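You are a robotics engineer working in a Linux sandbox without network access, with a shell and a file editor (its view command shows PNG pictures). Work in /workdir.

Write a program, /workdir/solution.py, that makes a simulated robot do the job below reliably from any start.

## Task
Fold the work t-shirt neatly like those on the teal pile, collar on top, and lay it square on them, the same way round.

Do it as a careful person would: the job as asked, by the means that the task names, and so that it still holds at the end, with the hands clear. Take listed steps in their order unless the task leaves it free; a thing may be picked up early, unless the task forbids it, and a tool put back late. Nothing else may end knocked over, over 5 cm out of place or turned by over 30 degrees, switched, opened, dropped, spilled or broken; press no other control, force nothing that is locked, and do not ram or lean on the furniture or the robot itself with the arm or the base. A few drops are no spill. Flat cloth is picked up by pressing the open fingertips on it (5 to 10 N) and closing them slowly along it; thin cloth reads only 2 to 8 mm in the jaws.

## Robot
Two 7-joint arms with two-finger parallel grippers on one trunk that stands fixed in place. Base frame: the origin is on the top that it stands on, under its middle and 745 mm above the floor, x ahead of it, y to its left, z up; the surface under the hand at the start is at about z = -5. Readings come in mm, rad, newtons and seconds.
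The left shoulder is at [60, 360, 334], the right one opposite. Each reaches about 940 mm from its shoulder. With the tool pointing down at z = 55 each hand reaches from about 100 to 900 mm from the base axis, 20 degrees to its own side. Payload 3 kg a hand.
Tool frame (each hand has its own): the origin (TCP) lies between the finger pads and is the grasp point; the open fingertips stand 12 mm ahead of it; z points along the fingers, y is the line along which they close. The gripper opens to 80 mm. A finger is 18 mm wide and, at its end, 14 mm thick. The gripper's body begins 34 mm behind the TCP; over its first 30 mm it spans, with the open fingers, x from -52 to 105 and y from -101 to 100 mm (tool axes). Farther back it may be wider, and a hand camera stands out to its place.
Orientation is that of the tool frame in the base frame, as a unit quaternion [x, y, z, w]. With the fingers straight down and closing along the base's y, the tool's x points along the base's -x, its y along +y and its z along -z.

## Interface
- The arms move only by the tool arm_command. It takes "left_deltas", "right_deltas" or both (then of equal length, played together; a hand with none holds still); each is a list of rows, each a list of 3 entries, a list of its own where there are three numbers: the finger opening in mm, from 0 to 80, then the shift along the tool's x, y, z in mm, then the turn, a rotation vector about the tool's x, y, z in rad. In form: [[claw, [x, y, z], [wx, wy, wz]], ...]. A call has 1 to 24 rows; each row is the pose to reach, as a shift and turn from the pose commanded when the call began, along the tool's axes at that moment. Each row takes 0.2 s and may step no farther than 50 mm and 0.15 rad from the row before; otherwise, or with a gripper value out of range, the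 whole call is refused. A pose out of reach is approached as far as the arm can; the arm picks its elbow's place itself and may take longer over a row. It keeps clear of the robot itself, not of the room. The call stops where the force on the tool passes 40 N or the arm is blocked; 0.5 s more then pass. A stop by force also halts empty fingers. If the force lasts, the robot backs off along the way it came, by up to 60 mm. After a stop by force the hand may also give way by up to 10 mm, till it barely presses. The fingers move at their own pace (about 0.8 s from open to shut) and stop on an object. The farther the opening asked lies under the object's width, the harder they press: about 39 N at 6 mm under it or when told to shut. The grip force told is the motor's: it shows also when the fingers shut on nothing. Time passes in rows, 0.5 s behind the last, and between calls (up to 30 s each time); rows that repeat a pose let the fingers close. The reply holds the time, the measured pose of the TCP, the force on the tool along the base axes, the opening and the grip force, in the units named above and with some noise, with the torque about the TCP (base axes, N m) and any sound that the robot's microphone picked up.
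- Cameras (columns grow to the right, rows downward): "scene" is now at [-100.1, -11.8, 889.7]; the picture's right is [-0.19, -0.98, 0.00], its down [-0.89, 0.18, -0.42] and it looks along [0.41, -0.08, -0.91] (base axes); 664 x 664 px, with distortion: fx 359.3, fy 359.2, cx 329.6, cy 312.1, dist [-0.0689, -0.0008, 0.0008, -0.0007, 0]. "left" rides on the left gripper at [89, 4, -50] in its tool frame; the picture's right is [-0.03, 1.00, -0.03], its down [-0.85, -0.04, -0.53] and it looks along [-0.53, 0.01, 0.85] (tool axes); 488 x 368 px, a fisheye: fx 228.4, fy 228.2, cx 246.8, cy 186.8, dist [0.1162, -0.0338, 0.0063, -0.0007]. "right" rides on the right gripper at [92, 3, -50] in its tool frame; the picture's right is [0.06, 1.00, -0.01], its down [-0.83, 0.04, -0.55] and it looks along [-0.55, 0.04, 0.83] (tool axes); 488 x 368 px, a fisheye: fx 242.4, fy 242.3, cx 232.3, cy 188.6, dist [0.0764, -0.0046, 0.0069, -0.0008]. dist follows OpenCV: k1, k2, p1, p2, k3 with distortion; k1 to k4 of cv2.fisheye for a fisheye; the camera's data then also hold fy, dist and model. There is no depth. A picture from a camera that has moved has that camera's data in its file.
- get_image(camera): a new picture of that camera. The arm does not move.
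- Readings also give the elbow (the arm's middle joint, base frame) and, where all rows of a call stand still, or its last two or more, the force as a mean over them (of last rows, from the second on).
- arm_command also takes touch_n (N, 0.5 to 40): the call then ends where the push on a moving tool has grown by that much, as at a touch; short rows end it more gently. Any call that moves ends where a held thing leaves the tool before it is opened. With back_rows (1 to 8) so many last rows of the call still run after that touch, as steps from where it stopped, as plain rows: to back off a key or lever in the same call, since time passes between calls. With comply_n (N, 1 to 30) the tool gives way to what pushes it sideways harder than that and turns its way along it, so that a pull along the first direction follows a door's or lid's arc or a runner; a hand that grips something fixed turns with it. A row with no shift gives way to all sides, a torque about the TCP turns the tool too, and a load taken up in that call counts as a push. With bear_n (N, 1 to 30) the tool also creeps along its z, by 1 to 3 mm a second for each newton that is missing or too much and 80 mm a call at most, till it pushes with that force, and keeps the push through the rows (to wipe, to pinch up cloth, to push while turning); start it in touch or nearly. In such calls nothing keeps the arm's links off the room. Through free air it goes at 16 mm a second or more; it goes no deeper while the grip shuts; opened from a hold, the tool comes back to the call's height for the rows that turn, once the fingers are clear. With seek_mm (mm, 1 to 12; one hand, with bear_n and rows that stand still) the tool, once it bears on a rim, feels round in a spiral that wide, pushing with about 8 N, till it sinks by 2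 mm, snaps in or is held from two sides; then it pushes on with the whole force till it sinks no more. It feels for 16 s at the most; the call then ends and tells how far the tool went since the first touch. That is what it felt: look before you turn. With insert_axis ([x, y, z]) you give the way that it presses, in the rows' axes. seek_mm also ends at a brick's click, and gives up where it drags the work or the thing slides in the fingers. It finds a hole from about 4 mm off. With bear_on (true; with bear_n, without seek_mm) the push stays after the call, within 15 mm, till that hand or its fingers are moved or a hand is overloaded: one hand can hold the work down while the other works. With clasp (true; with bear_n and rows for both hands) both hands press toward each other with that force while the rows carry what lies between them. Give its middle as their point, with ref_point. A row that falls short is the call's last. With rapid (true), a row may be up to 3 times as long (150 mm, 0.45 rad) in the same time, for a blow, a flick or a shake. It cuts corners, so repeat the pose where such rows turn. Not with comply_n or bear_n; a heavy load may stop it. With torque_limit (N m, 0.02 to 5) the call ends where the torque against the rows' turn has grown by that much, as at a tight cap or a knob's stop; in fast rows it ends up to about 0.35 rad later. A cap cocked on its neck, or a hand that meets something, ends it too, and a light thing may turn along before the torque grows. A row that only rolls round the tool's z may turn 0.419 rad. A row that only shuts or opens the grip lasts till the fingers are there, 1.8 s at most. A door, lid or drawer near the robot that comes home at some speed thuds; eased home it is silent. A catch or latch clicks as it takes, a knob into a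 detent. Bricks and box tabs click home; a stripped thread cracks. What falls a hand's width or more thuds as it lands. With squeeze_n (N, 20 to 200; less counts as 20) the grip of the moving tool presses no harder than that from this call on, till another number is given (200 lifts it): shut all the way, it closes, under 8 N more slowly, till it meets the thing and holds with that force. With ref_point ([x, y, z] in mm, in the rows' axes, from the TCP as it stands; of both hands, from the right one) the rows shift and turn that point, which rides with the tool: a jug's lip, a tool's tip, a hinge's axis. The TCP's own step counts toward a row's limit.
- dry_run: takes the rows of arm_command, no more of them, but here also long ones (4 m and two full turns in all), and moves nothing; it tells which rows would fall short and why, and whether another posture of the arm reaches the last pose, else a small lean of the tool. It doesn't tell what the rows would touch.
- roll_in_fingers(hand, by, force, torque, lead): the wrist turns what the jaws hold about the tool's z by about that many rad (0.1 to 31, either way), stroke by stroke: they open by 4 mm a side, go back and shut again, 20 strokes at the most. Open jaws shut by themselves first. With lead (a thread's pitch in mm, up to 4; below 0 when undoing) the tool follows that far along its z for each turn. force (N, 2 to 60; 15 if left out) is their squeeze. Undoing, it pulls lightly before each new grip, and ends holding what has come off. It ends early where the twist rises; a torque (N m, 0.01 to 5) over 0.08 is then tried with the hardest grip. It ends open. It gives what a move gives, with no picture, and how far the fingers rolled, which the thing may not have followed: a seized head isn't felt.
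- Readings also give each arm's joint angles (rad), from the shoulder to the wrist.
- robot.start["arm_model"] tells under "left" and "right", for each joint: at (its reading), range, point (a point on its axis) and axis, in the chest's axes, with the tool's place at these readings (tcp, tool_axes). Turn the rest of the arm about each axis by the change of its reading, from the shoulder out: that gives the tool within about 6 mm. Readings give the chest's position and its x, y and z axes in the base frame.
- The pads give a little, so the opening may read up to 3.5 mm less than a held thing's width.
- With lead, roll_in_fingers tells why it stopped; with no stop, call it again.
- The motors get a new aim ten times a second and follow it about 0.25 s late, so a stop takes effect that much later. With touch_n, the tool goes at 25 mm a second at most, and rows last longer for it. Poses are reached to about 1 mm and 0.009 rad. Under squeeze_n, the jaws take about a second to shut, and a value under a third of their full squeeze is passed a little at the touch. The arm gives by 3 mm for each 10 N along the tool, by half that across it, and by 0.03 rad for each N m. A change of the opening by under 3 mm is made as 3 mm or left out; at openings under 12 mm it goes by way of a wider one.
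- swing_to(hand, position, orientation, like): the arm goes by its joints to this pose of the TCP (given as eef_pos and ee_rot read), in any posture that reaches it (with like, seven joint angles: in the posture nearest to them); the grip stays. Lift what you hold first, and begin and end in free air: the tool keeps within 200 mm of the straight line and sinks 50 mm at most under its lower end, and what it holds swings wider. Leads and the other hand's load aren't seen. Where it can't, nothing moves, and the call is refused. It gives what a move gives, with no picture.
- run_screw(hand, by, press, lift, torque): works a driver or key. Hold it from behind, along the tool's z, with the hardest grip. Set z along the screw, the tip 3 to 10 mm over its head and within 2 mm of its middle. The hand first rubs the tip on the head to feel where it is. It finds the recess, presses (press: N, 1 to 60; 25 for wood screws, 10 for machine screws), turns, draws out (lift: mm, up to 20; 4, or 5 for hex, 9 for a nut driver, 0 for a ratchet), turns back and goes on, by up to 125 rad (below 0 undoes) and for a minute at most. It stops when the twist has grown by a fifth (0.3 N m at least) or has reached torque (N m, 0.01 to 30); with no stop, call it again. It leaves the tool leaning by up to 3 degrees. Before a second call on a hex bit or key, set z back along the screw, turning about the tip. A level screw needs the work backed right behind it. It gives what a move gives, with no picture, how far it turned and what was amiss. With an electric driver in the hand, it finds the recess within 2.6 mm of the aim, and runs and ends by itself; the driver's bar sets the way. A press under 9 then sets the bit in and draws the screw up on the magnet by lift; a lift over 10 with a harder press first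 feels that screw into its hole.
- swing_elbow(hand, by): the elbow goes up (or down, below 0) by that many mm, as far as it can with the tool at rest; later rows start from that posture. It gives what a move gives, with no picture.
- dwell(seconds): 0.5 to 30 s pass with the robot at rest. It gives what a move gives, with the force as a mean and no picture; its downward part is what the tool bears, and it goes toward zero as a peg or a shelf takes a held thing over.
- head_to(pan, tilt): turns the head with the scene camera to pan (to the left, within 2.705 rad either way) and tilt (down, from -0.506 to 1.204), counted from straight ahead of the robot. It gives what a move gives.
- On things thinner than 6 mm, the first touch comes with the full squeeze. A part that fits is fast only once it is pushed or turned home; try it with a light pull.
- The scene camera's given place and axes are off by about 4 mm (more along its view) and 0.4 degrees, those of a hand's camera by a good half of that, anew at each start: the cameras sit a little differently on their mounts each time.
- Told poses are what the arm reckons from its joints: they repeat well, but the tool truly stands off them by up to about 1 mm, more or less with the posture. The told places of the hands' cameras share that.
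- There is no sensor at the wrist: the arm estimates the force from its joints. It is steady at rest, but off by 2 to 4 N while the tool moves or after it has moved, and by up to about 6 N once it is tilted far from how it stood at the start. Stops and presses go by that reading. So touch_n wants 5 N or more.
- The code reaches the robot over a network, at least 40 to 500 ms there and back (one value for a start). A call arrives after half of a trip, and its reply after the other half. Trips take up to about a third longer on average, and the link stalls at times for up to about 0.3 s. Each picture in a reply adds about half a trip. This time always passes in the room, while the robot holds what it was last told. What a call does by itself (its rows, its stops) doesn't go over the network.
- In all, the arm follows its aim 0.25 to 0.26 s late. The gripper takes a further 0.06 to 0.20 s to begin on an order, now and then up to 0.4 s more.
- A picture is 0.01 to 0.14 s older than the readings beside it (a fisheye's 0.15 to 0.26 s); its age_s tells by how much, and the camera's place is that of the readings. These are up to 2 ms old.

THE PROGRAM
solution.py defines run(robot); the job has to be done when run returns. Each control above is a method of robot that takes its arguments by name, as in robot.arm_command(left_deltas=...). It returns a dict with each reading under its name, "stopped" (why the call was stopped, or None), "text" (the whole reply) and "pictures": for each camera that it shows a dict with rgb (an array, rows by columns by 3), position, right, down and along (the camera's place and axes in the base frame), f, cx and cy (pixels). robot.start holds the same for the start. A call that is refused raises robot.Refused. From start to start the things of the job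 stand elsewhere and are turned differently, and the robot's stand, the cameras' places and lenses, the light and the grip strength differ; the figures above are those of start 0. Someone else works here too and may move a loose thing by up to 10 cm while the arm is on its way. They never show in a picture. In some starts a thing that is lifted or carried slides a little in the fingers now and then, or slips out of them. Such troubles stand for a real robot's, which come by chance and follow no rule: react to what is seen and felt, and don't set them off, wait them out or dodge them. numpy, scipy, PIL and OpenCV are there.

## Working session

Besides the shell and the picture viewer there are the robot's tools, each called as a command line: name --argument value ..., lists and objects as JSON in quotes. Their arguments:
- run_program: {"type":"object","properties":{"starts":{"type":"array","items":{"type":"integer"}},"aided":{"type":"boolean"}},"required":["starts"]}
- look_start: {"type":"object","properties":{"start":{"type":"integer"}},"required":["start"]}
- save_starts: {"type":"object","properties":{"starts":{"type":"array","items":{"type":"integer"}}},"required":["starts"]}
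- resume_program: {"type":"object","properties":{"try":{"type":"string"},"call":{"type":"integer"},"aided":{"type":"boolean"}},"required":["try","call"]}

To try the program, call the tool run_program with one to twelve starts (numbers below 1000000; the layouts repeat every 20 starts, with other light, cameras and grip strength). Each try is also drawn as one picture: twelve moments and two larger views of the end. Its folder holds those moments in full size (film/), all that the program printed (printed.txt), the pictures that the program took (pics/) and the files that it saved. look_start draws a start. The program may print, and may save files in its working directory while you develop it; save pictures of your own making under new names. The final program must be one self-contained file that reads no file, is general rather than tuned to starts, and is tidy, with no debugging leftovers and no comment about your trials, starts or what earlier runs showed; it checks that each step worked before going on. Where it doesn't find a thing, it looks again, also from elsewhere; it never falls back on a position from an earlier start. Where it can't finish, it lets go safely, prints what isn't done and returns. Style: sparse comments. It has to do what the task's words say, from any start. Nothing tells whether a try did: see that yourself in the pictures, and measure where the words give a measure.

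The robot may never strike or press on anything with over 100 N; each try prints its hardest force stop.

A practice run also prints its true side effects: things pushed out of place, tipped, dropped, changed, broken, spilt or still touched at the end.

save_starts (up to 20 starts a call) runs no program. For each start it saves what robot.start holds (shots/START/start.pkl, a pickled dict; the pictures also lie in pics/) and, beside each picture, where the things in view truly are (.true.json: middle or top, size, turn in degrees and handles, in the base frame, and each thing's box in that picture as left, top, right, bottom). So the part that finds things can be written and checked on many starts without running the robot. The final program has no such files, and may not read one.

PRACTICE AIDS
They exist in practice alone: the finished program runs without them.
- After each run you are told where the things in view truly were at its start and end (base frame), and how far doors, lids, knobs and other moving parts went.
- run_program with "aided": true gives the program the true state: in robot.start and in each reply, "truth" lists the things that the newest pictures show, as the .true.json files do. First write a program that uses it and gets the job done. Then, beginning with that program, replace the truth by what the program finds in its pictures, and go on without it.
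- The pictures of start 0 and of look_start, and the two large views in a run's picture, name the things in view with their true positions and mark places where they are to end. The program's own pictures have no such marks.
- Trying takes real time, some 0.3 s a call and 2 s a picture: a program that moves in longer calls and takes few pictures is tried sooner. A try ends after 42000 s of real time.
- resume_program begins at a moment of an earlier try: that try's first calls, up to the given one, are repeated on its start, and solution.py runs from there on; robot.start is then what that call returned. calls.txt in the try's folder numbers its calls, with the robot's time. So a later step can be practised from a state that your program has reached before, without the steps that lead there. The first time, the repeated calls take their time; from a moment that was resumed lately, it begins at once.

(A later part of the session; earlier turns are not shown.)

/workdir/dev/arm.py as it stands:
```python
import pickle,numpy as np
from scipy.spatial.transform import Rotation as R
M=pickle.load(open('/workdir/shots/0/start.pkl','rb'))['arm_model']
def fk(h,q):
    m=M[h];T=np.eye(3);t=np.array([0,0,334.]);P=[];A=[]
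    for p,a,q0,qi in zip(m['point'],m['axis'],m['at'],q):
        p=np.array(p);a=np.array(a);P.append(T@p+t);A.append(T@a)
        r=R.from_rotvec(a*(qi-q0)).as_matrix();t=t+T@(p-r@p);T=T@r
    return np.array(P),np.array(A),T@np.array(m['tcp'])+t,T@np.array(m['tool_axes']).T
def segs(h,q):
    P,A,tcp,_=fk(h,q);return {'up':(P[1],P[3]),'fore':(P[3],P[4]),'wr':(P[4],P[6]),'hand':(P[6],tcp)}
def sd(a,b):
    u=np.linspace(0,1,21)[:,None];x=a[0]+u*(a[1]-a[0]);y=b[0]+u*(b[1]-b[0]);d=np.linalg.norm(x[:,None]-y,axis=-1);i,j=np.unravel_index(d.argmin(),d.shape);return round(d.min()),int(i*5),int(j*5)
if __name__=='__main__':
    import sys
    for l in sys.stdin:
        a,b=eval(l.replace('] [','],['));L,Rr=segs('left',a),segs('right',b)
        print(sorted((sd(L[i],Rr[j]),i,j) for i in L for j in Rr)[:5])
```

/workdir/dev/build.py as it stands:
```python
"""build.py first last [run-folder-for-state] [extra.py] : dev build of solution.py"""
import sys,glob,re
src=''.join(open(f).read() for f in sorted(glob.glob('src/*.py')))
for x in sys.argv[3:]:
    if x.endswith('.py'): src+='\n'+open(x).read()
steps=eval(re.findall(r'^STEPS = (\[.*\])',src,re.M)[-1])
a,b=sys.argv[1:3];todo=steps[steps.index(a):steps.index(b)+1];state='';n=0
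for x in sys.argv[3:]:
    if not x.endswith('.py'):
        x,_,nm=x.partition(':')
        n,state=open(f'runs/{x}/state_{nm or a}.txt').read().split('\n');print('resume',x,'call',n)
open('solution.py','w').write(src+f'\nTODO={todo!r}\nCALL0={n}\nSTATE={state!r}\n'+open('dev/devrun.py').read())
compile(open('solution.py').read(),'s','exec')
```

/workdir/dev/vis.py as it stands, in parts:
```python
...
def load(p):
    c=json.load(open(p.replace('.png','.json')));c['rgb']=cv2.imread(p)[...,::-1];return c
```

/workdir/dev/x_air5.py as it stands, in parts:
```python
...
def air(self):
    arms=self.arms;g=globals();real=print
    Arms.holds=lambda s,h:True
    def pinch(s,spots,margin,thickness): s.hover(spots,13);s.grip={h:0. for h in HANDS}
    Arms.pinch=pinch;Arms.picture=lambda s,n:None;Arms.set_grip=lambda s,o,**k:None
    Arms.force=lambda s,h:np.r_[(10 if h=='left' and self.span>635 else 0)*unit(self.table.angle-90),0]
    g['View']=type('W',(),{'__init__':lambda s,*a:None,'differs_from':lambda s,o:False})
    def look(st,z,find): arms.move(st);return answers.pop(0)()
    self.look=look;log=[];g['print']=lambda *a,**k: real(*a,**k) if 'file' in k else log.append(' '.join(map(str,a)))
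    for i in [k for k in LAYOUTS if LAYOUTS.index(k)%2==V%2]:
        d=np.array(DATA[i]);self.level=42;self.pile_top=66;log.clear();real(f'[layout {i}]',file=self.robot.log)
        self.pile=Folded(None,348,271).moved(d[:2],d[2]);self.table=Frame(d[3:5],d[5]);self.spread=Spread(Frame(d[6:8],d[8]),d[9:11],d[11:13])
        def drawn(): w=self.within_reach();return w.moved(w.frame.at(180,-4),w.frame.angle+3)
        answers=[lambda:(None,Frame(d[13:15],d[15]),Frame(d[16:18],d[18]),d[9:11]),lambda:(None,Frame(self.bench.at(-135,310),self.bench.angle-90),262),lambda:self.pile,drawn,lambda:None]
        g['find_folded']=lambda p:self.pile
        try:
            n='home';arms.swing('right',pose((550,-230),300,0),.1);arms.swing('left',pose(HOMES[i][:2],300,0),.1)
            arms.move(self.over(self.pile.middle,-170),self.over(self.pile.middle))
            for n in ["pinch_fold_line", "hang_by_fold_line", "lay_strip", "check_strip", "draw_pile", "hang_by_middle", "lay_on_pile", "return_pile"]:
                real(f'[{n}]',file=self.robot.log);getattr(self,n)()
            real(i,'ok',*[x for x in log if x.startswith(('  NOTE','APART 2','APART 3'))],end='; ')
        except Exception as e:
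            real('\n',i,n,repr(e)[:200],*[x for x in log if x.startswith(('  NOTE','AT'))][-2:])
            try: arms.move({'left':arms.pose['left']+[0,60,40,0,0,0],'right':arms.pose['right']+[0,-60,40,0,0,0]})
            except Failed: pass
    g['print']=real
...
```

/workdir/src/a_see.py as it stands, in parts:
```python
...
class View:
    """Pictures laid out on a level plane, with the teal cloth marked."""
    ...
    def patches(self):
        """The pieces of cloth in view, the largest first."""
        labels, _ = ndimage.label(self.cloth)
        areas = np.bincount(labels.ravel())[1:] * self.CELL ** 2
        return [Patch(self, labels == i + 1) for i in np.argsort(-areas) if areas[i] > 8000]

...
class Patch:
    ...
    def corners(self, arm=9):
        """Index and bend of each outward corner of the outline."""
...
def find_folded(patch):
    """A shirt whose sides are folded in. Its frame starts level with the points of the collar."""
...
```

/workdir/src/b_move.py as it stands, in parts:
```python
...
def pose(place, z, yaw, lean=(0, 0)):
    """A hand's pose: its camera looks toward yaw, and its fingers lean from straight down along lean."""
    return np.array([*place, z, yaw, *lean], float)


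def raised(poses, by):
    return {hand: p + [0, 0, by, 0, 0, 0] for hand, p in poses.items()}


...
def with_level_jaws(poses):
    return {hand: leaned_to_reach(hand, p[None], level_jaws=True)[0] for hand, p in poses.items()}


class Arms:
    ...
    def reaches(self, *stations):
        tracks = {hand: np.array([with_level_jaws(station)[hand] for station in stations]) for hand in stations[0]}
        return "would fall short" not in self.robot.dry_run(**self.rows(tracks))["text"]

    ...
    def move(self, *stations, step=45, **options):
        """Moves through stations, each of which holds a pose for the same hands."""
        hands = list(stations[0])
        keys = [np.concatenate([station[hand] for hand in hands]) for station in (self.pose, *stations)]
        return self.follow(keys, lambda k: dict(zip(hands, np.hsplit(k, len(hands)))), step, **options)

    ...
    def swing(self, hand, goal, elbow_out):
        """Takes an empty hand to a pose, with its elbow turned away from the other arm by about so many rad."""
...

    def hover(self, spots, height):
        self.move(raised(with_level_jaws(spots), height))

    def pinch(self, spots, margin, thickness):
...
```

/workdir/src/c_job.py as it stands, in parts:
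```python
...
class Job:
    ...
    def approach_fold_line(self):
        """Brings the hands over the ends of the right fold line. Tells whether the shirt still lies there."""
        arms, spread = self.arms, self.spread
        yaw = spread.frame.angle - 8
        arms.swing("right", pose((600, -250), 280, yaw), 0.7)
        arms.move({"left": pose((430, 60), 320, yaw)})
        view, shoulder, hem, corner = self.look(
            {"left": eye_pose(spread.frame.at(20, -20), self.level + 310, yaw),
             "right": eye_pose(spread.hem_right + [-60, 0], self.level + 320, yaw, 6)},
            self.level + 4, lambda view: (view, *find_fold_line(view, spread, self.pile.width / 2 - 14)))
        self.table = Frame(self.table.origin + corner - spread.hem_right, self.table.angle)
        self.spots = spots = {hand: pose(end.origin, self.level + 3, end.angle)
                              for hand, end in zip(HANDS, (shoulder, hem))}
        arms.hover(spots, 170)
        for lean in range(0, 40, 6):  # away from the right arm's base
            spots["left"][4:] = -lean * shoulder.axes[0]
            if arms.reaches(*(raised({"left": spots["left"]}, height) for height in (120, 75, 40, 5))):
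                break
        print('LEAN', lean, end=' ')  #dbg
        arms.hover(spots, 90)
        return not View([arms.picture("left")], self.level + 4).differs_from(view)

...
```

```bash
cd /workdir && sed -n 42,45p dev/old_job_028.py; grep -h '^\[[-0-9]' runs/029_start0/log.txt runs/029_start1/log.txt | python dev/arm.py | cut -c1-200; python - <<'E'
import sys;sys.path.insert(0,'dev')
from arm import *
np.set_printoptions(suppress=True,precision=0)
for h,q in (('left',[0.553, 0.168, 0.824, 2.213, -0.099, 0.824, 1.501]),('right',[-0.293, 0.403, 0.848, 2.009, -0.387, 0.897, 0.679])): print(fk(h,q)[0],fk(h,q)[2])
E
ls runs | grep 028; for s in 20 30 37; do grep -A12 'find_first_fold' runs/028_start$s/log.txt | grep -v pic | sed 's/F\[[^]]*\]//g' | cut -c1-220 | head -7; done
```

```text
    def find_first_fold(self):
        spread, half = self.spread, self.pile.width / 2 - 11
        yaw = spread.frame.angle - 8
        view = self.look([{"left": pose((430, 60), 320, yaw), "right": pose((600, -250), 280, yaw)},
[((211, 0, 20), 'hand', 'up'), ((211, 100, 20), 'wr', 'up'), ((275, 100, 45), 'fore', 'up'), ((276, 35, 45), 'wr', 'fore'), ((281, 100, 45), 'fore', 'fore')]
[((234, 0, 15), 'hand', 'up'), ((234, 100, 15), 'wr', 'up'), ((298, 100, 40), 'fore', 'up'), ((304, 50, 45), 'wr', 'fore'), ((311, 0, 50), 'hand', 'fore')]
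[((214, 0, 20), 'hand', 'up'), ((214, 100, 20), 'wr', 'up'), ((271, 100, 45), 'fore', 'up'), ((279, 45, 40), 'wr', 'fore'), ((286, 100, 40), 'fore', 'fore')]
[((206, 0, 20), 'hand', 'up'), ((206, 100, 20), 'wr', 'up'), ((267, 100, 45), 'fore', 'up'), ((270, 35, 45), 'wr', 'fore'), ((274, 100, 40), 'fore', 'fore')]
[((198, 0, 15), 'hand', 'up'), ((198, 100, 15), 'wr', 'up'), ((261, 100, 45), 'fore', 'up'), ((274, 20, 40), 'wr', 'fore'), ((276, 100, 40), 'fore', 'fore')]
[((197, 0, 45), 'hand', 'up'), ((197, 95, 45), 'wr', 'up'), ((212, 30, 35), 'wr', 'fore'), ((217, 100, 35), 'fore', 'fore'), ((228, 100, 65), 'fore', 'up')]
[((187, 0, 20), 'hand', 'up'), ((187, 100, 20), 'wr', 'up'), ((244, 100, 45), 'fore', 'up'), ((262, 25, 40), 'wr', 'fore'), ((265, 100, 40), 'fore', 'fore')]
[((202, 0, 20), 'hand', 'up'), ((202, 100, 20), 'wr', 'up'), ((263, 100, 45), 'fore', 'up'), ((270, 40, 40), 'wr', 'fore'), ((276, 100, 40), 'fore', 'fore')]
[((237, 0, 15), 'hand', 'up'), ((237, 100, 15), 'wr', 'up'), ((307, 100, 40), 'fore', 'up'), ((316, 55, 45), 'wr', 'fore'), ((322, 0, 45), 'hand', 'fore')]
[((203, 0, 40), 'hand', 'up'), ((203, 100, 40), 'wr', 'up'), ((240, 35, 35), 'wr', 'fore'), ((245, 100, 35), 'fore', 'fore'), ((250, 100, 60), 'fore', 'up')]
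[[  60.  360.  334.]
 [  60.  360.  334.]
 [ 105.  332.  646.]
 [ 120.  252.  636.]
 [ 163.  -82.  434.]
 [ 163.  -82.  434.]
 [ 169. -170.  327.]] [ 164. -170.  227.]
[[  60. -360.  334.]
 [  60. -360.  334.]
 [ 179. -396.  625.]
 [ 245. -351.  603.]
 [ 517. -134.  423.]
 [ 517. -134.  423.]
 [ 581.  -73.  316.]] [581. -73. 216.]
028_start20
028_start22
028_start23
028_start25
028_start28
028_start30
028_start31
028_start32
028_start34
028_start35
028_start37
028_start39
[find_first_fold @5 t4]
6 arm  t 9.3  | l [211.7, -95.9, 241.9]  o60.0 g0.1 | r [668.2, -145.6, 253.1]  o60.0 g0.2
[lift_by_first_fold @8 t9]
9 arm  t 11.2  | l [157.9, -184.3, 167.4]  o60.0 g0.0 | r [586.8, -65.9, 168.6]  o60.0 g0.1
10 dry every row is in reach
11 arm  t 12.9  | l [158.2, -184.3, 24.8]  o60.0 g0.1 | r [586.4, -66.6, 25.4]  o60.0 g0.1
12 arm  t 14.8 stopped in row 7 (left hand): the force on the tool changed  | l [158.3, -184.3, 10.4]  o60.0 g0.0 | r [586.4, -66.7, 24.9]  o60.0 g0.1
[find_first_fold @5 t4]
6 arm  t 9.0  | l [297.5, -188.8, 246.4]  o59.9 g0.1 | r [749.0, -171.8, 252.5]  o59.9 g0.1
[0.546, 0.318, 0.593, 1.946, 0.101, 0.979, 1.339] [0.195, 0.703, 0.105, 1.215, -0.065, 1.367, 0.023]
[find_first_fold @5 t4]
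6 arm  t 8.7  | l [232.6, -147.6, 242.1]  o60.1 g0.1 | r [684.6, -102.0, 252.8]  o60.1 g0.1
[lift_by_first_fold @8 t9]
9 arm  t 10.4  | l [195.1, -245.2, 168.2]  o60.1 g0.1 | r [598.9, -51.2, 168.4]  o60.1 g0.1
10 dry left hand would fall short: row 2, 3, 4 (row 2: the arm would meet the robot's body; short by 31.0 mm and 0.0 rad; no clear posture reaches the last p
11 dry left hand would fall short: row 2, 3, 4 (row 2: the arm would meet the robot's body; short by 21.0 mm and 0.0 rad; no clear posture reaches the last p
12 dry left hand would fall short: row 2, 3, 4 (row 2: the arm would meet the robot's body; short by 11.0 mm and 0.0 rad; no clear posture reaches the last p
```

```bash
cd /workdir && python - <<'E'
s=open('src/c_job.py').read()
s=s.replace('''        arms.swing("right", pose((600, -250), 280, yaw), 0.7)
        arms.move({"left": pose((430, 60), 320, yaw)})
''','''        arms.move({"left": pose((430, 60), 320, yaw), "right": pose((600, -250), 280, yaw)})
''')
s=s.replace('''        arms.hover(spots, 170)
        for lean in range(0, 40, 6):  # away from the right arm's base
            spots["left"][4:] = -lean * shoulder.axes[0]
            if arms.reaches(*(raised({"left": spots["left"]}, height) for height in (120, 75, 40, 5))):
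                break
''','''        for lean in range(0, 40, 6):  # away from the right arm's base
            spots["left"][4:] = -lean * shoulder.axes[0]
            if arms.reaches(*(raised(spots, height) for height in (150, 120, 75, 40, 5))):
                break
''')
s=s.replace('''        arms.hover(spots, 90)
''','''        arms.hover(spots, 150, 90)
''')
open('src/c_job.py','w').write(s)
s=open('src/b_move.py').read()
s=s.replace('''    def hover(self, spots, height):
        self.move(raised(with_level_jaws(spots), height))
''','''    def hover(self, spots, *heights):
        self.move(*(raised(with_level_jaws(spots), height) for height in heights))
''')
open('src/b_move.py','w').write(s)
s=open('dev/mkair.py').read()
s=s.replace("s.hover(spots,13)","s.hover(spots,25)")
s=s.replace("real(f'[{n}]',file=self.robot.log);","self.level=42 if n in ('draw_pile','return_pile') else -5;self.pile_top=33;real(f'[{n}]',file=self.robot.log);")
s=s.replace("'APART 3'))","'APART 3','LEAN'))")
open('dev/mkair.py','w').write(s)
E
python dev/mkair.py '[0,2,4,6,7,8,10,11,17,1]' && python dev/build.py air air dev/x_air5.py
```

```text
(no output)
```

run_program --starts '[0,1]' --aided true

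```text
start 0: the program ran to its end; ended at 544 s after 180 calls; force stops 0; side effects: none; picture: runs/030_start0/film.png
truly, at the start (base frame, mm): work t-shirt middle [350.0, -5.0, 6.0], its own corners (two of the hem, then the upper outer ends) [[630.0, -169.0, -3.0], [593.0, 292.0, 9.0], [189.0, 290.0, 9.0], [269.0, -375.0, 2.0]], the middle of its top edge [124.0, -59.0, -3.0], 72% lying open
truly, at the end (base frame, mm): work t-shirt middle [350.0, -5.0, 5.0], its own corners (two of the hem, then the upper outer ends) [[630.0, -169.0, -3.0], [593.0, 292.0, 9.0], [190.0, 289.0, 10.0], [269.0, -374.0, 2.0]], the middle of its top edge [123.0, -59.0, -3.0], 73% lying open
0 ok LEAN 0; 4 ok LEAN 0; 7 ok LEAN 0; 10 ok LEAN 18; 17 ok LEAN 12; [(-4, 0.73)] END 179 543.8 wall 478

start 1: the program ran to its end; ended at 542 s after 179 calls; force stops 0; side effects: none; picture: runs/030_start1/film.png
truly, at the start (base frame, mm): work t-shirt middle [378.0, -31.0, 5.0], its own corners (two of the hem, then the upper outer ends) [[668.0, -174.0, -3.0], [599.0, 284.0, 8.0], [196.0, 253.0, 9.0], [323.0, -405.0, 2.0]], the middle of its top edge [155.0, -100.0, -3.0], 72% lying open; folded work t-shirt middle [403.0, 516.0, 25.0], turned 96.0 degrees; folded work t-shirt middle [398.0, 516.0, 4.0], turned 93.0 degrees
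truly, at the end (base frame, mm): work t-shirt middle [378.0, -30.0, 5.0], its own corners (two of the hem, then the upper outer ends) [[669.0, -174.0, -3.0], [599.0, 283.0, 8.0], [197.0, 252.0, 10.0], [325.0, -403.0, 2.0]], the middle of its top edge [155.0, -101.0, -3.0], 72% lying open
2 ok LEAN 0; 6 ok LEAN 12 APART 22; 8 ok LEAN 0; 11 ok LEAN 0; 1 ok LEAN 0; [(-5, 0.72)] END 178 541.1 wall 450
```

```bash
cd /workdir && python dev/build.py survey return_pile && cat dev/ev.py
```

```text
"""ev.py cols run... : packet right after laying, in the drawn pile's frame (red: true box size, yellow: seen size)"""
import sys,glob,os;sys.path[:0]=['dev']
import vis
exec(''.join(open(f).read() for f in sorted(glob.glob('src/*.py'))))
ims=[];res=float(os.environ.get('RES',1.5))
runs=[r for a in sys.argv[2:] for r in sorted(glob.glob(f'runs/{a}'+('' if 'start' in a else '_*')),key=lambda r:int(r.split('start')[1]))]
for r in runs:
    if not os.path.exists(r+'/state_return_pile.txt'): continue
    n,d=open(r+'/state_return_pile.txt').read().split('\n');d=eval(d);F=d['drawn'].frame;P=d['pile']
    pics=[l.split() for l in open(r+'/log.txt') if ' pic ' in l];k=max(i for i,l in enumerate(pics) if int(l[0])<=int(n) and l[2]=='left')
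    f=[x for x in sorted(glob.glob(r+'/pics/*.png')) if not os.path.basename(x).startswith('000')];c=vis.load(f[k]);z=d['level']+50
    S,T=np.meshgrid(np.arange(420,-60,-res),np.arange(190,-190,-res),indexing='ij');W=F.origin+S[...,None]*F.axes[0]+T[...,None]*F.axes[1]
    u,v,_=project(c,np.dstack([W,0*S+z]));im=cv2.remap(np.ascontiguousarray(c['rgb'][...,::-1]),u,v,cv2.INTER_CUBIC)
    px=lambda s,t:(int((190-t)/res),int((420-s)/res));m=P.length/2
    cv2.rectangle(im,px(m+186,143),px(m-186,-143),(0,0,255),1)
    cv2.putText(im,r[5:],(3,12),0,.45,(0,0,0));ims.append(im)
    p=View([c],z).patch_at(F.at(m,0));s,t=F.of(p.outline).T
    try: nk=F.of(find_neck(p,F.origin,130)).round().astype(int).tolist()
    except Failed: nk=None
    print(r[5:],'tips',nk,'end',[round(s[abs(t-q)<8].max()) for q in (-100,0,100)],'sides',[(round(t[abs(s-q)<8].min()),round(t[abs(s-q)<8].max())) for q in (60,180,310)])
cols=int(sys.argv[1])
while len(ims)%cols: ims.append(ims[0]*0)
cv2.imwrite('pics/t.png',np.vstack([np.hstack(ims[i:i+cols]) for i in range(0,len(ims),cols)]))
```

run_program --starts '[21,24,26,27,29,30,33,36,37,38,39,40]' --aided true

```text
start 21: the program ran to its end; ended at 128 s after 62 calls; force stops 0; side effects: none; picture: runs/031_start21/film.png
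truly, at the start (base frame, mm): work t-shirt middle [378.0, -30.0, 5.0], its own corners (two of the hem, then the upper outer ends) [[668.0, -173.0, -3.0], [599.0, 284.0, 8.0], [196.0, 253.0, 9.0], [323.0, -405.0, 2.0]], the middle of its top edge [156.0, -100.0, -3.0], 72% lying open; folded work t-shirt middle [402.0, 516.0, 25.0], turned 96.0 degrees; folded work t-shirt middle [398.0, 516.0, 4.0], turned 93.0 degrees
truly, at the end (base frame, mm): work t-shirt middle [421.0, 514.0, 47.0], its own corners (two of the hem, then the upper outer ends) [[308.0, 425.0, 37.0], [270.0, 564.0, 39.0], [354.0, 510.0, 40.0], [330.0, 538.0, 56.0]], the middle of its top edge [236.0, 501.0, 36.0], 29% lying open; folded work t-shirt middle [403.0, 511.0, 25.0], turned 96.0 degrees; folded work t-shirt middle [398.0, 511.0, 4.0], turned 93.0 degrees
V 1 PILE 29.0 349 271 LEAN 0 PINCH 4.2@30 3.7@35 STRIP [(-129, 129), (-135, 137), (-140, 137)] -8 DRAWN 90 [ 2. -8.] 1.9
APART 18 PINCH 7.1@29 7.8@26 BEYOND 13 HOME [ 1. -5.] [(90, 0.29)] END 61 127.8 wall 1403

start 24: the program ran to its end; ended at 129 s after 63 calls; force stops 0; side effects: none; picture: runs/031_start24/film.png
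truly, at the start (base frame, mm): work t-shirt middle [389.0, -60.0, 1.0], its own corners (two of the hem, then the upper outer ends) [[634.0, -272.0, -8.0], [683.0, 188.0, 4.0], [286.0, 260.0, 4.0], [241.0, -408.0, -2.0]], the middle of its top edge [156.0, -71.0, -8.0], 72% lying open
truly, at the end (base frame, mm): work t-shirt middle [483.0, 498.0, 45.0], its own corners (two of the hem, then the upper outer ends) [[342.0, 428.0, 37.0], [370.0, 544.0, 35.0], [410.0, 546.0, 58.0], [401.0, 496.0, 51.0]], the middle of its top edge [300.0, 494.0, 32.0], 28% lying open; folded work t-shirt middle [460.0, 502.0, 20.0], turned 86.0 degrees; folded work t-shirt middle [456.0, 505.0, 0.0], turned 83.0 degrees
V 0 PILE 27.0 349 272 LEAN 6 PINCH 4.4@25 4.8@16 STRIP [(-141, 127), (-133, 136), (-142, 139)] -15 DRAWN 80 [ 6. 11.] 3.6
APART 18 PINCH 8.2@20 8.2@20 BEYOND 23 HOME [  5. -12.] [(84, 0.28)] END 62 127.6 wall 1393

start 26: the program ran to its end; ended at 90 s after 47 calls; force stops 0; side effects: staff pile was pushed out of place; picture: runs/031_start26/film.png
truly, at the start (base frame, mm): work t-shirt middle [380.0, -57.0, 8.0], its own corners (two of the hem, then the upper outer ends) [[639.0, -251.0, -1.0], [656.0, 211.0, 11.0], [254.0, 255.0, 11.0], [256.0, -414.0, 4.0]], the middle of its top edge [149.0, -84.0, -1.0], 72% lying open; folded work t-shirt middle [545.0, 485.0, 27.0], turned 73.0 degrees; folded work t-shirt middle [544.0, 499.0, 6.0], turned 70.0 degrees
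truly, at the end (base frame, mm): work t-shirt middle [546.0, -148.0, 6.0], its own corners (two of the hem, then the upper outer ends) [[437.0, -486.0, -1.0], [528.0, -506.0, -1.0], [532.0, -16.0, -2.0], [618.0, 20.0, 3.0]], the middle of its top edge [599.0, 152.0, -1.0], 52% lying open
V 14 PILE 30.0 348 271 LEAN 12 PINCH 4.1@26 4.1@25 STRIP [(-136, 122), (-140, 139), (-138, 136)] -10 DRAWN 70 [6. 6.] 4.0
APART 18   NOTE 46 stopped in row 4 (left hand): the arm was blocked (arm near the other arm); the commanded pose is now the measured one
AT [[645.0, -201.0, 117.0, -191.0, 7.0, -7.0], [433.0, -159.0, 120.0, -11.0, 17.0, -4.0]]
EXC hang_by_middle stopped in row 4 (left hand): the arm was blocked (arm near the other arm); the commanded pose is now the measured one
[(33, 0.52)] END 46 89.7 wall 834

start 27: the program ran to its end; ended at 137 s after 62 calls; force stops 0; side effects: none; picture: runs/031_start27/film.png
truly, at the start (base frame, mm): work t-shirt middle [378.0, -65.0, 6.0], its own corners (two of the hem, then the upper outer ends) [[650.0, -241.0, -3.0], [635.0, 221.0, 9.0], [232.0, 238.0, 10.0], [279.0, -430.0, 2.0]], the middle of its top edge [149.0, -107.0, -3.0], 72% lying open; folded work t-shirt middle [419.0, 504.0, 25.0], turned 98.0 degrees; folded work t-shirt middle [414.0, 509.0, 5.0], turned 95.0 degrees
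truly, at the end (base frame, mm): work t-shirt middle [444.0, 510.0, 53.0], its own corners (two of the hem, then the upper outer ends) [[330.0, 413.0, 41.0], [317.0, 583.0, 40.0], [401.0, 503.0, 55.0], [357.0, 528.0, 48.0]], the middle of its top edge [253.0, 492.0, 37.0], 28% lying open; folded work t-shirt middle [424.0, 501.0, 25.0], turned 99.0 degrees; folded work t-shirt middle [419.0, 503.0, 5.0], turned 97.0 degrees
V 18 PILE 34.0 350 272 LEAN 0 PINCH 4.1@33 4.2@33 STRIP [(-137, 122), (-127, 133), (-133, 141)] -4 DRAWN 100 [ 3. -7.] 2.9
APART 18 PINCH 7.1@28 7.0@19 BEYOND 17 HOME [2. 1.] [(88, 0.28)] END 61 136.2 wall 1502

start 29: the program ran to its end; ended at 123 s after 62 calls; force stops 0; side effects: none; picture: runs/031_start29/film.png
truly, at the start (base frame, mm): work t-shirt middle [368.0, 1.0, 7.0], its own corners (two of the hem, then the upper outer ends) [[651.0, -155.0, -2.0], [603.0, 305.0, 10.0], [199.0, 292.0, 10.0], [295.0, -370.0, 3.0]], the middle of its top edge [143.0, -58.0, -2.0], 72% lying open; folded work t-shirt middle [385.0, 535.0, 26.0], turned 88.0 degrees
truly, at the end (base frame, mm): work t-shirt middle [409.0, 538.0, 53.0], its own corners (two of the hem, then the upper outer ends) [[279.0, 472.0, 43.0], [277.0, 620.0, 42.0], [357.0, 541.0, 57.0], [319.0, 537.0, 70.0]], the middle of its top edge [228.0, 533.0, 38.0], 28% lying open; folded work t-shirt middle [385.0, 531.0, 26.0], turned 89.0 degrees; folded work t-shirt middle [380.0, 544.0, 6.0], turned 86.0 degrees
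V 13 PILE 34.0 353 275 LEAN 0 PINCH 4.1@24 4.1@24 STRIP [(-141, 125), (-143, 139), (-138, 139)] -10 DRAWN 80 [ 5. -4.] 2.7
APART 18 PINCH 8.1@16 8.4@23 BEYOND 22 HOME [5. 3.] [(104, 0.28)] END 61 122.2 wall 1388

start 30: the program ran to its end; ended at 119 s after 65 calls; force stops 0; side effects: none; picture: runs/031_start30/film.png
truly, at the start (base frame, mm): work t-shirt middle [402.0, -90.0, 4.0], its own corners (two of the hem, then the upper outer ends) [[706.0, -203.0, -5.0], [591.0, 245.0, 7.0], [194.0, 175.0, 7.0], [384.0, -468.0, 0.0]], the middle of its top edge [188.0, -181.0, -5.0], 72% lying open
truly, at the end (base frame, mm): work t-shirt middle [420.0, 474.0, 47.0], its own corners (two of the hem, then the upper outer ends) [[316.0, 377.0, 43.0], [276.0, 505.0, 38.0], [350.0, 481.0, 49.0], [319.0, 464.0, 44.0]], the middle of its top edge [238.0, 431.0, 34.0], 29% lying open; folded work t-shirt middle [403.0, 463.0, 23.0], turned 103.0 degrees; folded work t-shirt middle [398.0, 464.0, 3.0], turned 101.0 degrees
V 7 PILE 29.0 348 271 LEAN 18 PINCH 5.0@22 3.9@25 STRIP [(-138, 121), (-137, 135), (-144, 142)] -10 DRAWN 75 [ 4. 20.] 3.3
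APART 18 PINCH 6.4@31 7.0@25 BEYOND 16 HOME [ 2. -1.] [(83, 0.29)] END 64 118.7 wall 1362

start 33: the program ran to its end; ended at 140 s after 62 calls; force stops 0; side effects: none; picture: runs/031_start33/film.png
truly, at the start (base frame, mm): work t-shirt middle [354.0, -3.0, 3.0], its own corners (two of the hem, then the upper outer ends) [[642.0, -150.0, -5.0], [580.0, 308.0, 6.0], [176.0, 283.0, 6.0], [293.0, -376.0, 0.0]], the middle of its top edge [130.0, -69.0, -5.0], 72% lying open; folded work t-shirt middle [371.0, 537.0, 22.0], turned 92.0 degrees; folded work t-shirt middle [365.0, 547.0, 2.0], turned 89.0 degrees
truly, at the end (base frame, mm): work t-shirt middle [389.0, 536.0, 47.0], its own corners (two of the hem, then the upper outer ends) [[250.0, 449.0, 42.0], [257.0, 595.0, 38.0], [341.0, 526.0, 47.0], [304.0, 568.0, 57.0]], the middle of its top edge [205.0, 523.0, 34.0], 29% lying open; folded work t-shirt middle [371.0, 534.0, 22.0], turned 92.0 degrees; folded work t-shirt middle [365.0, 543.0, 2.0], turned 89.0 degrees
V 13 PILE 23.0 346 270 LEAN 0 PINCH 3.9@27 4.4@9 STRIP [(-136, 122), (-135, 136), (-140, 132)] -14 DRAWN 80 [6. 5.] 3.4
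APART 18 PINCH 7.5@24 7.7@21 BEYOND 21 HOME [-1. -4.] [(88, 0.29)] END 61 138.8 wall 1474

start 36: the program ran to its end; ended at 124 s after 62 calls; force stops 0; side effects: none; picture: runs/031_start36/film.png
truly, at the start (base frame, mm): work t-shirt middle [436.0, -51.0, 3.0], its own corners (two of the hem, then the upper outer ends) [[698.0, -242.0, -6.0], [708.0, 220.0, 6.0], [306.0, 259.0, 6.0], [318.0, -411.0, -1.0]], the middle of its top edge [206.0, -82.0, -6.0], 72% lying open
truly, at the end (base frame, mm): work t-shirt middle [411.0, 542.0, 46.0], its own corners (two of the hem, then the upper outer ends) [[263.0, 473.0, 36.0], [277.0, 602.0, 36.0], [354.0, 552.0, 45.0], [322.0, 559.0, 57.0]], the middle of its top edge [227.0, 542.0, 33.0], 29% lying open; folded work t-shirt middle [398.0, 537.0, 22.0], turned 88.0 degrees; folded work t-shirt middle [393.0, 545.0, 1.0], turned 85.0 degrees
V 18 PILE 27.0 347 270 LEAN 0 PINCH 4.1@27 4.1@28 STRIP [(-135, 123), (-134, 132), (-136, 135)] -11 DRAWN 80 [7. 4.] 3.7
APART 18 PINCH 8.9@29 7.8@30 BEYOND 15 HOME [-7.  1.] [(83, 0.29)] END 61 124.1 wall 1397

start 37: the program ran to its end; ended at 122 s after 67 calls; force stops 0; side effects: none; picture: runs/031_start37/film.png
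truly, at the start (base frame, mm): work t-shirt middle [352.0, -32.0, 6.0], its own corners (two of the hem, then the upper outer ends) [[658.0, -138.0, -3.0], [533.0, 307.0, 9.0], [137.0, 228.0, 9.0], [343.0, -410.0, 2.0]], the middle of its top edge [140.0, -128.0, -3.0], 72% lying open
truly, at the end (base frame, mm): work t-shirt middle [351.0, 508.0, 49.0], its own corners (two of the hem, then the upper outer ends) [[229.0, 409.0, 42.0], [189.0, 551.0, 49.0], [290.0, 500.0, 43.0], [269.0, 517.0, 62.0]], the middle of its top edge [180.0, 462.0, 36.0], 29% lying open; folded work t-shirt middle [337.0, 496.0, 25.0], turned 104.0 degrees; folded work t-shirt middle [332.0, 499.0, 4.0], turned 101.0 degrees
V 0 PILE 30.0 349 272 LEAN 24 PINCH 4.0@10 4.8@10 STRIP [(-136, 129), (-136, 138), (-142, 142)] -2 DRAWN 75 [ 1. -5.] 2.0
APART 18 PINCH 8.1@21 7.5@28 BEYOND 15 HOME [5. 4.] [(80, 0.29)] END 66 121.8 wall 1397

start 38: the program ran to its end; ended at 126 s after 62 calls; force stops 0; side effects: none; picture: runs/031_start38/film.png
truly, at the start (base frame, mm): work t-shirt middle [379.0, -8.0, 9.0], its own corners (two of the hem, then the upper outer ends) [[671.0, -148.0, 1.0], [596.0, 308.0, 12.0], [194.0, 273.0, 13.0], [328.0, -383.0, 5.0]], the middle of its top edge [157.0, -81.0, 1.0], 72% lying open
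truly, at the end (base frame, mm): work t-shirt middle [359.0, 532.0, 53.0], its own corners (two of the hem, then the upper outer ends) [[266.0, 394.0, 49.0], [218.0, 554.0, 43.0], [283.0, 539.0, 52.0], [264.0, 513.0, 41.0]], the middle of its top edge [185.0, 486.0, 40.0], 29% lying open; folded work t-shirt middle [343.0, 528.0, 28.0], turned 106.0 degrees; folded work t-shirt middle [339.0, 525.0, 8.0], turned 104.0 degrees
V 8 PILE 38.0 349 272 LEAN 0 PINCH 4.0@29 4.0@27 STRIP [(-138, 119), (-131, 132), (-144, 133)] -13 DRAWN 130 [  2. -10.] 1.9
APART 18 PINCH 6.5@31 6.7@30 BEYOND 22 HOME [ 1. -5.] [(82, 0.29)] END 61 125.8 wall 1423

start 39: the program ran to its end; ended at 51 s after 39 calls; force stops 0; side effects: none; picture: runs/031_start39/film.png
truly, at the start (base frame, mm): work t-shirt middle [419.0, 41.0, 3.0], its own corners (two of the hem, then the upper outer ends) [[712.0, -97.0, -5.0], [635.0, 359.0, 6.0], [233.0, 321.0, 7.0], [370.0, -334.0, 0.0]], the middle of its top edge [198.0, -33.0, -5.0], 72% lying open; folded work t-shirt middle [407.0, 602.0, 23.0], turned 103.0 degrees; folded work t-shirt middle [402.0, 602.0, 2.0], turned 101.0 degrees
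truly, at the end (base frame, mm): work t-shirt middle [474.0, -109.0, -1.0], its own corners (two of the hem, then the upper outer ends) [[452.0, -426.0, -60.0], [589.0, -402.0, -58.0], [398.0, 32.0, -6.0], [483.0, 72.0, -2.0]], the middle of its top edge [427.0, 191.0, -5.0], 50% lying open
V 14 PILE 24.0 348 272 LEAN 0 PINCH 4.3@31 4.2@34 AGAIN the shirt's collar cannot be made out AGAIN the shirt's collar cannot be made out AGAIN the shirt's collar cannot be made out EXC check_strip the shirt's collar cannot be made out
[(30, 0.5)] END 38 50.7 wall 727

start 40: the program ran to its end; ended at 124 s after 62 calls; force stops 0; side effects: none; picture: runs/031_start40/film.png
truly, at the start (base frame, mm): work t-shirt middle [350.0, -5.0, 6.0], its own corners (two of the hem, then the upper outer ends) [[630.0, -169.0, -3.0], [593.0, 293.0, 9.0], [189.0, 290.0, 9.0], [269.0, -375.0, 2.0]], the middle of its top edge [124.0, -59.0, -3.0], 72% lying open; folded work t-shirt middle [416.0, 540.0, 25.0], turned 96.0 degrees
truly, at the end (base frame, mm): work t-shirt middle [435.0, 542.0, 49.0], its own corners (two of the hem, then the upper outer ends) [[304.0, 462.0, 40.0], [274.0, 597.0, 43.0], [378.0, 541.0, 52.0], [361.0, 516.0, 57.0]], the middle of its top edge [259.0, 513.0, 36.0], 28% lying open; folded work t-shirt middle [416.0, 538.0, 25.0], turned 96.0 degrees; folded work t-shirt middle [411.0, 537.0, 4.0], turned 93.0 degrees
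V 13 PILE 35.0 350 272 LEAN 0 PINCH 4.9@31 3.8@39 STRIP [(-132, 128), (-135, 137), (-140, 137)] -10 DRAWN 120 [ 5. -6.] 3.2
APART 18 PINCH 7.7@30 6.6@34 BEYOND 15 HOME [ 3. -1.] [(87, 0.28)] END 61 123.9 wall 1373
```

```bash
cd /workdir && RES=1.3 python dev/ev.py 5 031; tail -8 runs/031_start26/log.txt | sed 's/F\[[^]]*\]//g' | cut -c1-260; tail -3 runs/031_start26/log.txt | grep '^\[[-0-9]' | python dev/arm.py
```

```text
031_start21 tips [[-8, -75], [-11, 77]] end [357, 361, 358] sides [(-148, 140), (-144, 138), (-135, 138)]
031_start24 tips [[3, -98], [-10, 53]] end [369, 364, 359] sides [(-156, 138), (-142, 131), (-130, 134)]
031_start27 tips [[-17, -58], [-12, 90]] end [359, 365, 363] sides [(-136, 144), (-142, 144), (-134, 131)]
031_start29 tips [[0, -83], [-7, 71]] end [364, 371, 367] sides [(-148, 154), (-142, 153), (-139, 149)]
031_start30 tips [[-10, -75], [-13, 78]] end [364, 359, 355] sides [(-150, 146), (-137, 141), (-128, 140)]
031_start33 tips [[-6, -85], [-10, 67]] end [354, 354, 354] sides [(-153, 139), (-142, 138), (-133, 131)]
031_start36 tips [[-10, -80], [-15, 72]] end [352, 351, 351] sides [(-146, 147), (-134, 143), (-127, 138)]
031_start37 tips [[0, -76], [-8, 73]] end [359, 358, 354] sides [(-147, 150), (-136, 144), (-132, 138)]
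031_start38 tips [[-11, -79], [-9, 76]] end [357, 357, 360] sides [(-159, 142), (-143, 142), (-140, 132)]
031_start40 tips [[0, -92], [-10, 63]] end [366, 364, 356] sides [(-148, 141), (-145, 144), (-135, 137)]
41 arm  t 78.2  | l [534.3, 418.6, 440.6]  o76.2 g0.0 q[1.1, -0.1, -1.1, 1.8, -0.1, 1.7, -0.0] | r [532.1, -387.9, 343.4]  o75.8 g0.1 q[1.9, 0.2, -2.0, 2.1, 0.2, 1.4, 0.0]
42 pic left
[hang_by_middle @42 t78]
43 swi  t 82.3  | l [534.3, 418.8, 440.4]  o76.2 g0.0 q[1.1, -0.1, -1.1, 1.8, -0.1, 1.7, -0.0] | r [364.1, -146.0, 216.3]  o75.8 g0.1 q[0.9, -0.4, -0.3, 2.9, -0.7, 0.6, 1.4]
44 swi  t 86.9  | l [714.6, -215.1, 216.3]  o76.2 g0.0 q[0.7, 1.0, 0.1, 0.9, 0.0, 0.7, -2.7] | r [364.2, -145.9, 216.4]  o75.8 g0.0 q[0.9, -0.4, -0.3, 2.9, -0.7, 0.6, 1.4]
45 dry every row is in reach
46 arm  t 89.7 stopped in row 4 (left hand): the arm was blocked (arm near  | l [645.0, -201.0, 116.6]  o76.2 g0.0 q[0.4, 1.2, 0.7, 1.0, -0.7, 1.0, -2.3] | r [432.7, -159.1, 120.0]  o75.8 g0.1 q[0.8, 0.1, -0.4, 2.7, -0.9, 0.2, 1.5]
[0.382, 1.164, 0.691, 1.025, -0.744, 0.988, -2.295] [0.805, 0.065, -0.387, 2.712, -0.937, 0.192, 1.525]
[((197, 90, 0), 'fore', 'hand'), ((197, 90, 100), 'fore', 'wr'), ((201, 15, 0), 'wr', 'hand'), ((201, 15, 100), 'wr', 'wr'), ((214, 65, 100), 'hand', 'hand')]
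```

View /workdir/pics/t.png

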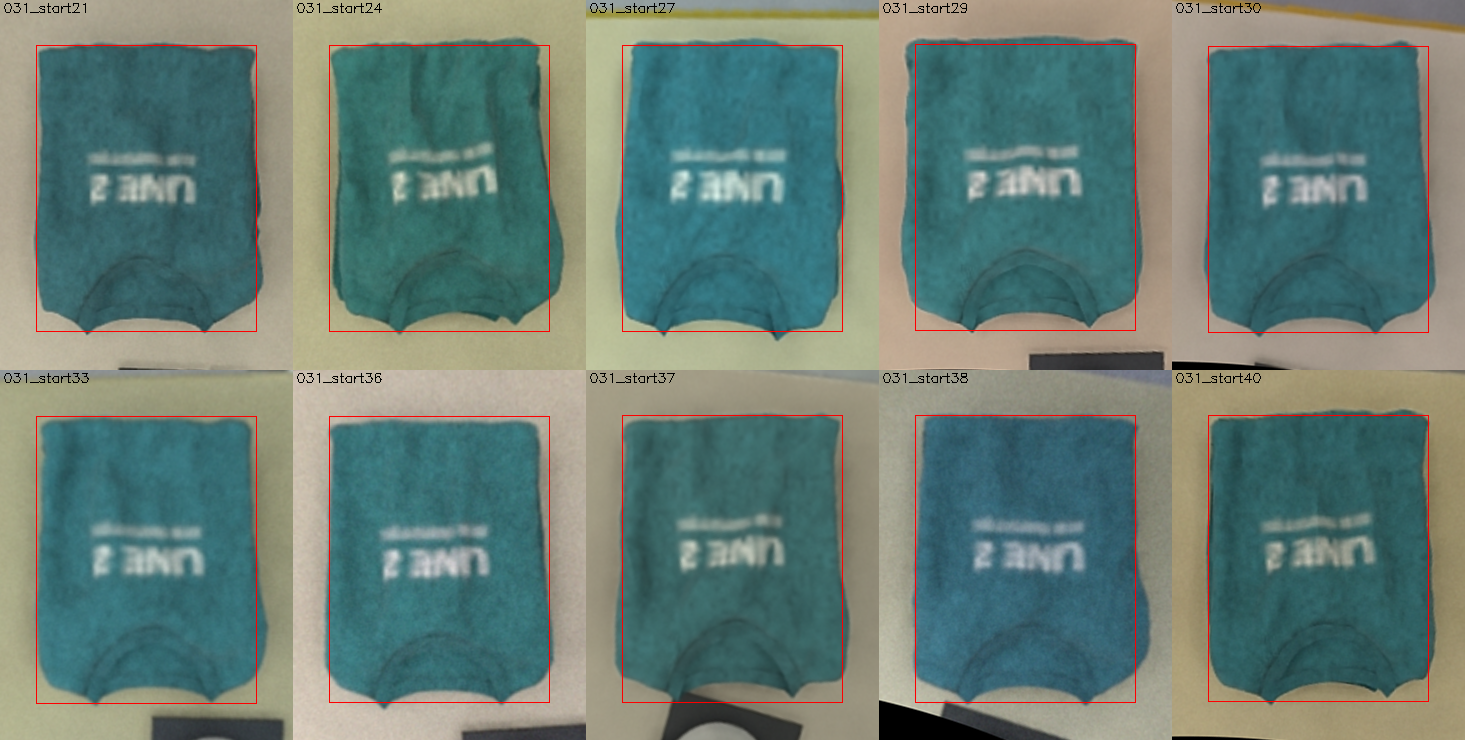

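```bash
cd /workdir && ls runs/031_start39/pics | grep png | tr '\n' ' '; cat dev/vis.py | head -20; cat > /tmp/a.py <<'E'
import sys,glob,os;sys.path[:0]=['dev']
import vis
exec(''.join(open(f).read() for f in sorted(glob.glob('src/*.py'))))
r='runs/031_start39'
f=[x for x in sorted(glob.glob(r+'/pics/*.png')) if not os.path.basename(x).startswith('000')]
cs=[vis.load(x) for x in f[6:8]];print(f[6:8])
v=View(cs,3);im=v.rgb[...,::-1].astype('uint8').copy();p=v.patches()[0]
px=lambda q:(int((950-q[1])/2),int((1000-q[0])/2))
for i,b in p.corners(): print(p.outline[i],round(b));cv2.circle(im,px(p.outline[i]),2,(0,0,255))
im=cv2.resize(im[130:390,330:730],None,fx=2,fy=2)
cv2.imwrite('pics/t.png',im)
E
python /tmp/a.py
```

```text
000_left.png 000_right.png 000_scene.png 001_scene.png 003_left.png 005_left.png 007_left.png 011_left.png 012_right.png 015_left.png 037_left.png 038_right.png 041_left.png 042_right.png 044_left.png 045_right.png 046_left.png import numpy as np, cv2, json, pickle
def project(cam,P):
    d=np.asarray(P,float)-np.array(cam['position'])
    x=d@np.array(cam['right']);y=d@np.array(cam['down']);z=d@np.array(cam['along'])
    k=cam['dist']
    if cam['model']=='fisheye':
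        r=np.hypot(x,y)+1e-9;t=np.arctan2(r,z)
        td=t*(1+k[0]*t**2+k[1]*t**4+k[2]*t**6+k[3]*t**8)
        u=x/r*td;v=y/r*td
        bad=t>1.4
    else:
        a=x/z;b=y/z;r2=a*a+b*b
        s=1+k[0]*r2+k[1]*r2**2+k[4]*r2**3
        u=a*s+2*k[2]*a*b+k[3]*(r2+2*a*a);v=b*s+k[2]*(r2+2*b*b)+2*k[3]*a*b
        bad=(z<=0)|(r2>3)
    U=cam['cx']+cam['f']*u;V=cam['cy']+cam['fy']*v
    return np.where(bad,-1e4,U),np.where(bad,-1e4,V)
def top(cam,z=-5,xr=(-250,1000),yr=(-700,900),res=2.0,grid=True):
    xs=np.arange(xr[1],xr[0],-res);ys=np.arange(yr[1],yr[0],-res)
    X,Y=np.meshgrid(xs,ys,indexing='ij')
['runs/031_start39/pics/015_left.png', 'runs/031_start39/pics/037_left.png']
[560. 188.] 38
[498. 220.] 66
[352. 198.] 69
[314. 166.] 50
[ 386. -434.] 88
[ 646. -392.] 59
```

View /workdir/pics/t.png

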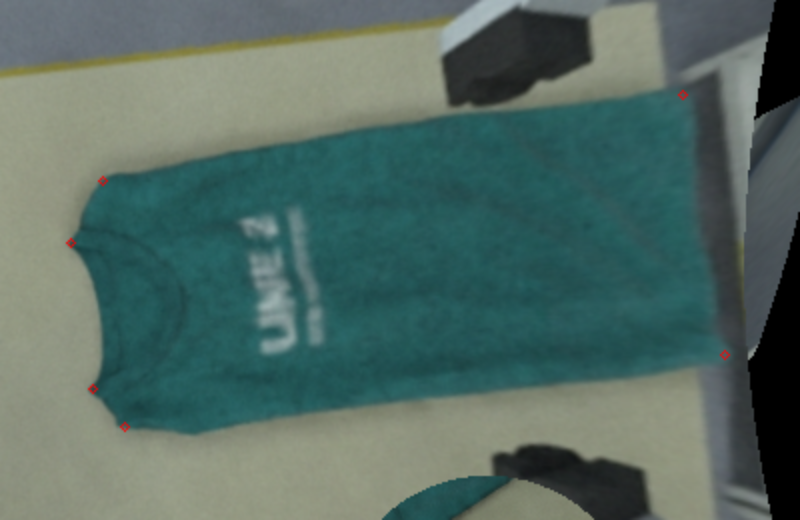

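```bash
cd /workdir && cat > /tmp/a.py <<'E'
import sys,glob,os;sys.path[:0]=['dev']
import vis
exec(''.join(open(f).read() for f in sorted(glob.glob('src/*.py'))))
r='runs/031_start39/pics/'
cs=[vis.load(r+x) for x in ('037_left.png','038_right.png')]
for c in cs:
    a,d,rt=(np.array(c[k]) for k in ('along','down','right'));x=-.54*a-.84*d;z=.84*a-.54*d;c['tool']=Rotation.from_matrix(np.c_[x,np.cross(z,x),z])
p=View(cs,3).patches()[0];f=find_folded(p);print(f.frame.origin,f.frame.angle,f.length,f.width)
E
python /tmp/a.py; grep '^4[46] ' runs/031_start26/log.txt | cut -c1-330
for s in 21 24 27 29 30 33 36 37 38 40; do grep -A5 '^\[hang_by_middle' runs/031_start$s/log.txt | grep ' arm ' | head -1 | python -c "
import sys,re;sys.path.insert(0,'dev')
from arm import *
l=sys.stdin.read();a,b=[eval(x) for x in re.findall(r'q(\[[^]]*\])',l)];L,Rr=segs('left',a),segs('right',b)
print($s,re.findall(r'\| . (\[[^]]*\])',l),a,b,sorted((sd(L[i],Rr[j])[0],i,j) for i in L for j in Rr)[:1])"; done
```

```text
[ 530.29212874 -437.22721126] 98.92222832268868 638.7058704525055 272.164242325537
44 swi  t 86.9  | l [714.6, -215.1, 216.3] F[0.0, 0.6, 2.8] o76.2 g0.0 q[0.7, 1.0, 0.1, 0.9, 0.0, 0.7, -2.7] | r [364.2, -145.9, 216.4] F[1.9, 0.0, 0.9] o75.8 g0.0 q[0.9, -0.4, -0.3, 2.9, -0.7, 0.6, 1.4]
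46 arm  t 89.7 stopped in row 4 (left hand): the arm was blocked (arm near  | l [645.0, -201.0, 116.6] F[-0.9, 1.0, -0.6] o76.2 g0.0 q[0.4, 1.2, 0.7, 1.0, -0.7, 1.0, -2.3] | r [432.7, -159.1, 120.0] F[1.7, 1.7, 0.2] o75.8 g0.1 q[0.8, 0.1, -0.4, 2.7, -0.9, 0.2, 1.5]
21 ['[590.8, -127.6, 76.3]', '[439.2, -124.5, 76.0]'] [0.6, 1.0, 0.1, 1.3, 0.0, 1.1, -2.5] [1.0, 0.3, -0.5, 2.6, -1.0, 0.0, 1.5] [(167, 'hand', 'hand')]
24 ['[589.3, -170.9, 71.7]', '[443.8, -147.6, 72.1]'] [0.7, 1.1, 0.1, 1.0, -0.0, 1.2, -2.5] [0.9, 0.3, -0.5, 2.6, -1.1, 0.0, 1.7] [(148, 'hand', 'hand')]
27 ['[558.0, -141.2, 76.8]', '[419.9, -152.8, 76.7]'] [0.7, 0.9, 0.1, 1.4, 0.1, 1.0, -2.3] [1.2, 0.3, -0.8, 2.7, -1.1, -0.1, 1.5] [(127, 'hand', 'hand')]
29 ['[566.2, -105.0, 78.0]', '[405.5, -111.5, 78.0]'] [0.6, 0.8, 0.1, 1.5, 0.1, 1.0, -2.4] [1.3, 0.3, -0.7, 2.7, -1.0, -0.0, 1.6] [(203, 'hand', 'hand')]
30 ['[558.2, -162.0, 76.6]', '[409.2, -179.4, 76.3]'] [0.7, 0.9, 0.1, 1.3, 0.1, 1.0, -2.3] [0.7, 0.2, -0.4, 2.6, -1.9, -0.0, 2.1] [(152, 'hand', 'hand')]
33 ['[572.9, -100.5, 74.5]', '[422.9, -110.7, 74.0]'] [0.6, 0.8, 0.1, 1.5, 0.1, 1.0, -2.4] [1.1, 0.3, -0.6, 2.6, -1.0, -0.0, 1.5] [(140, 'hand', 'hand')]
36 ['[591.4, -136.0, 74.1]', '[445.4, -125.9, 73.6]'] [0.6, 1.0, 0.1, 1.2, 0.0, 1.1, -2.5] [1.0, 0.3, -0.5, 2.6, -1.0, 0.0, 1.5] [(191, 'hand', 'hand')]
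37 ['[548.7, -112.4, 78.3]', '[398.4, -139.7, 78.2]'] [0.6, 0.8, 0.2, 1.6, 0.0, 0.9, -2.3] [1.4, 0.4, -1.0, 2.7, -1.3, -0.2, 1.6] [(135, 'hand', 'hand')]
38 ['[557.9, -143.2, 81.4]', '[417.4, -160.1, 81.0]'] [0.7, 0.9, 0.1, 1.4, 0.1, 1.0, -2.3] [1.2, 0.3, -0.9, 2.7, -1.1, -0.2, 1.5] [(110, 'hand', 'hand')]
40 ['[590.4, -126.2, 76.6]', '[438.2, -121.4, 76.4]'] [0.6, 0.9, 0.1, 1.3, 0.0, 1.1, -2.5] [1.0, 0.3, -0.5, 2.6, -1.0, 0.0, 1.6] [(180, 'hand', 'hand')]
```

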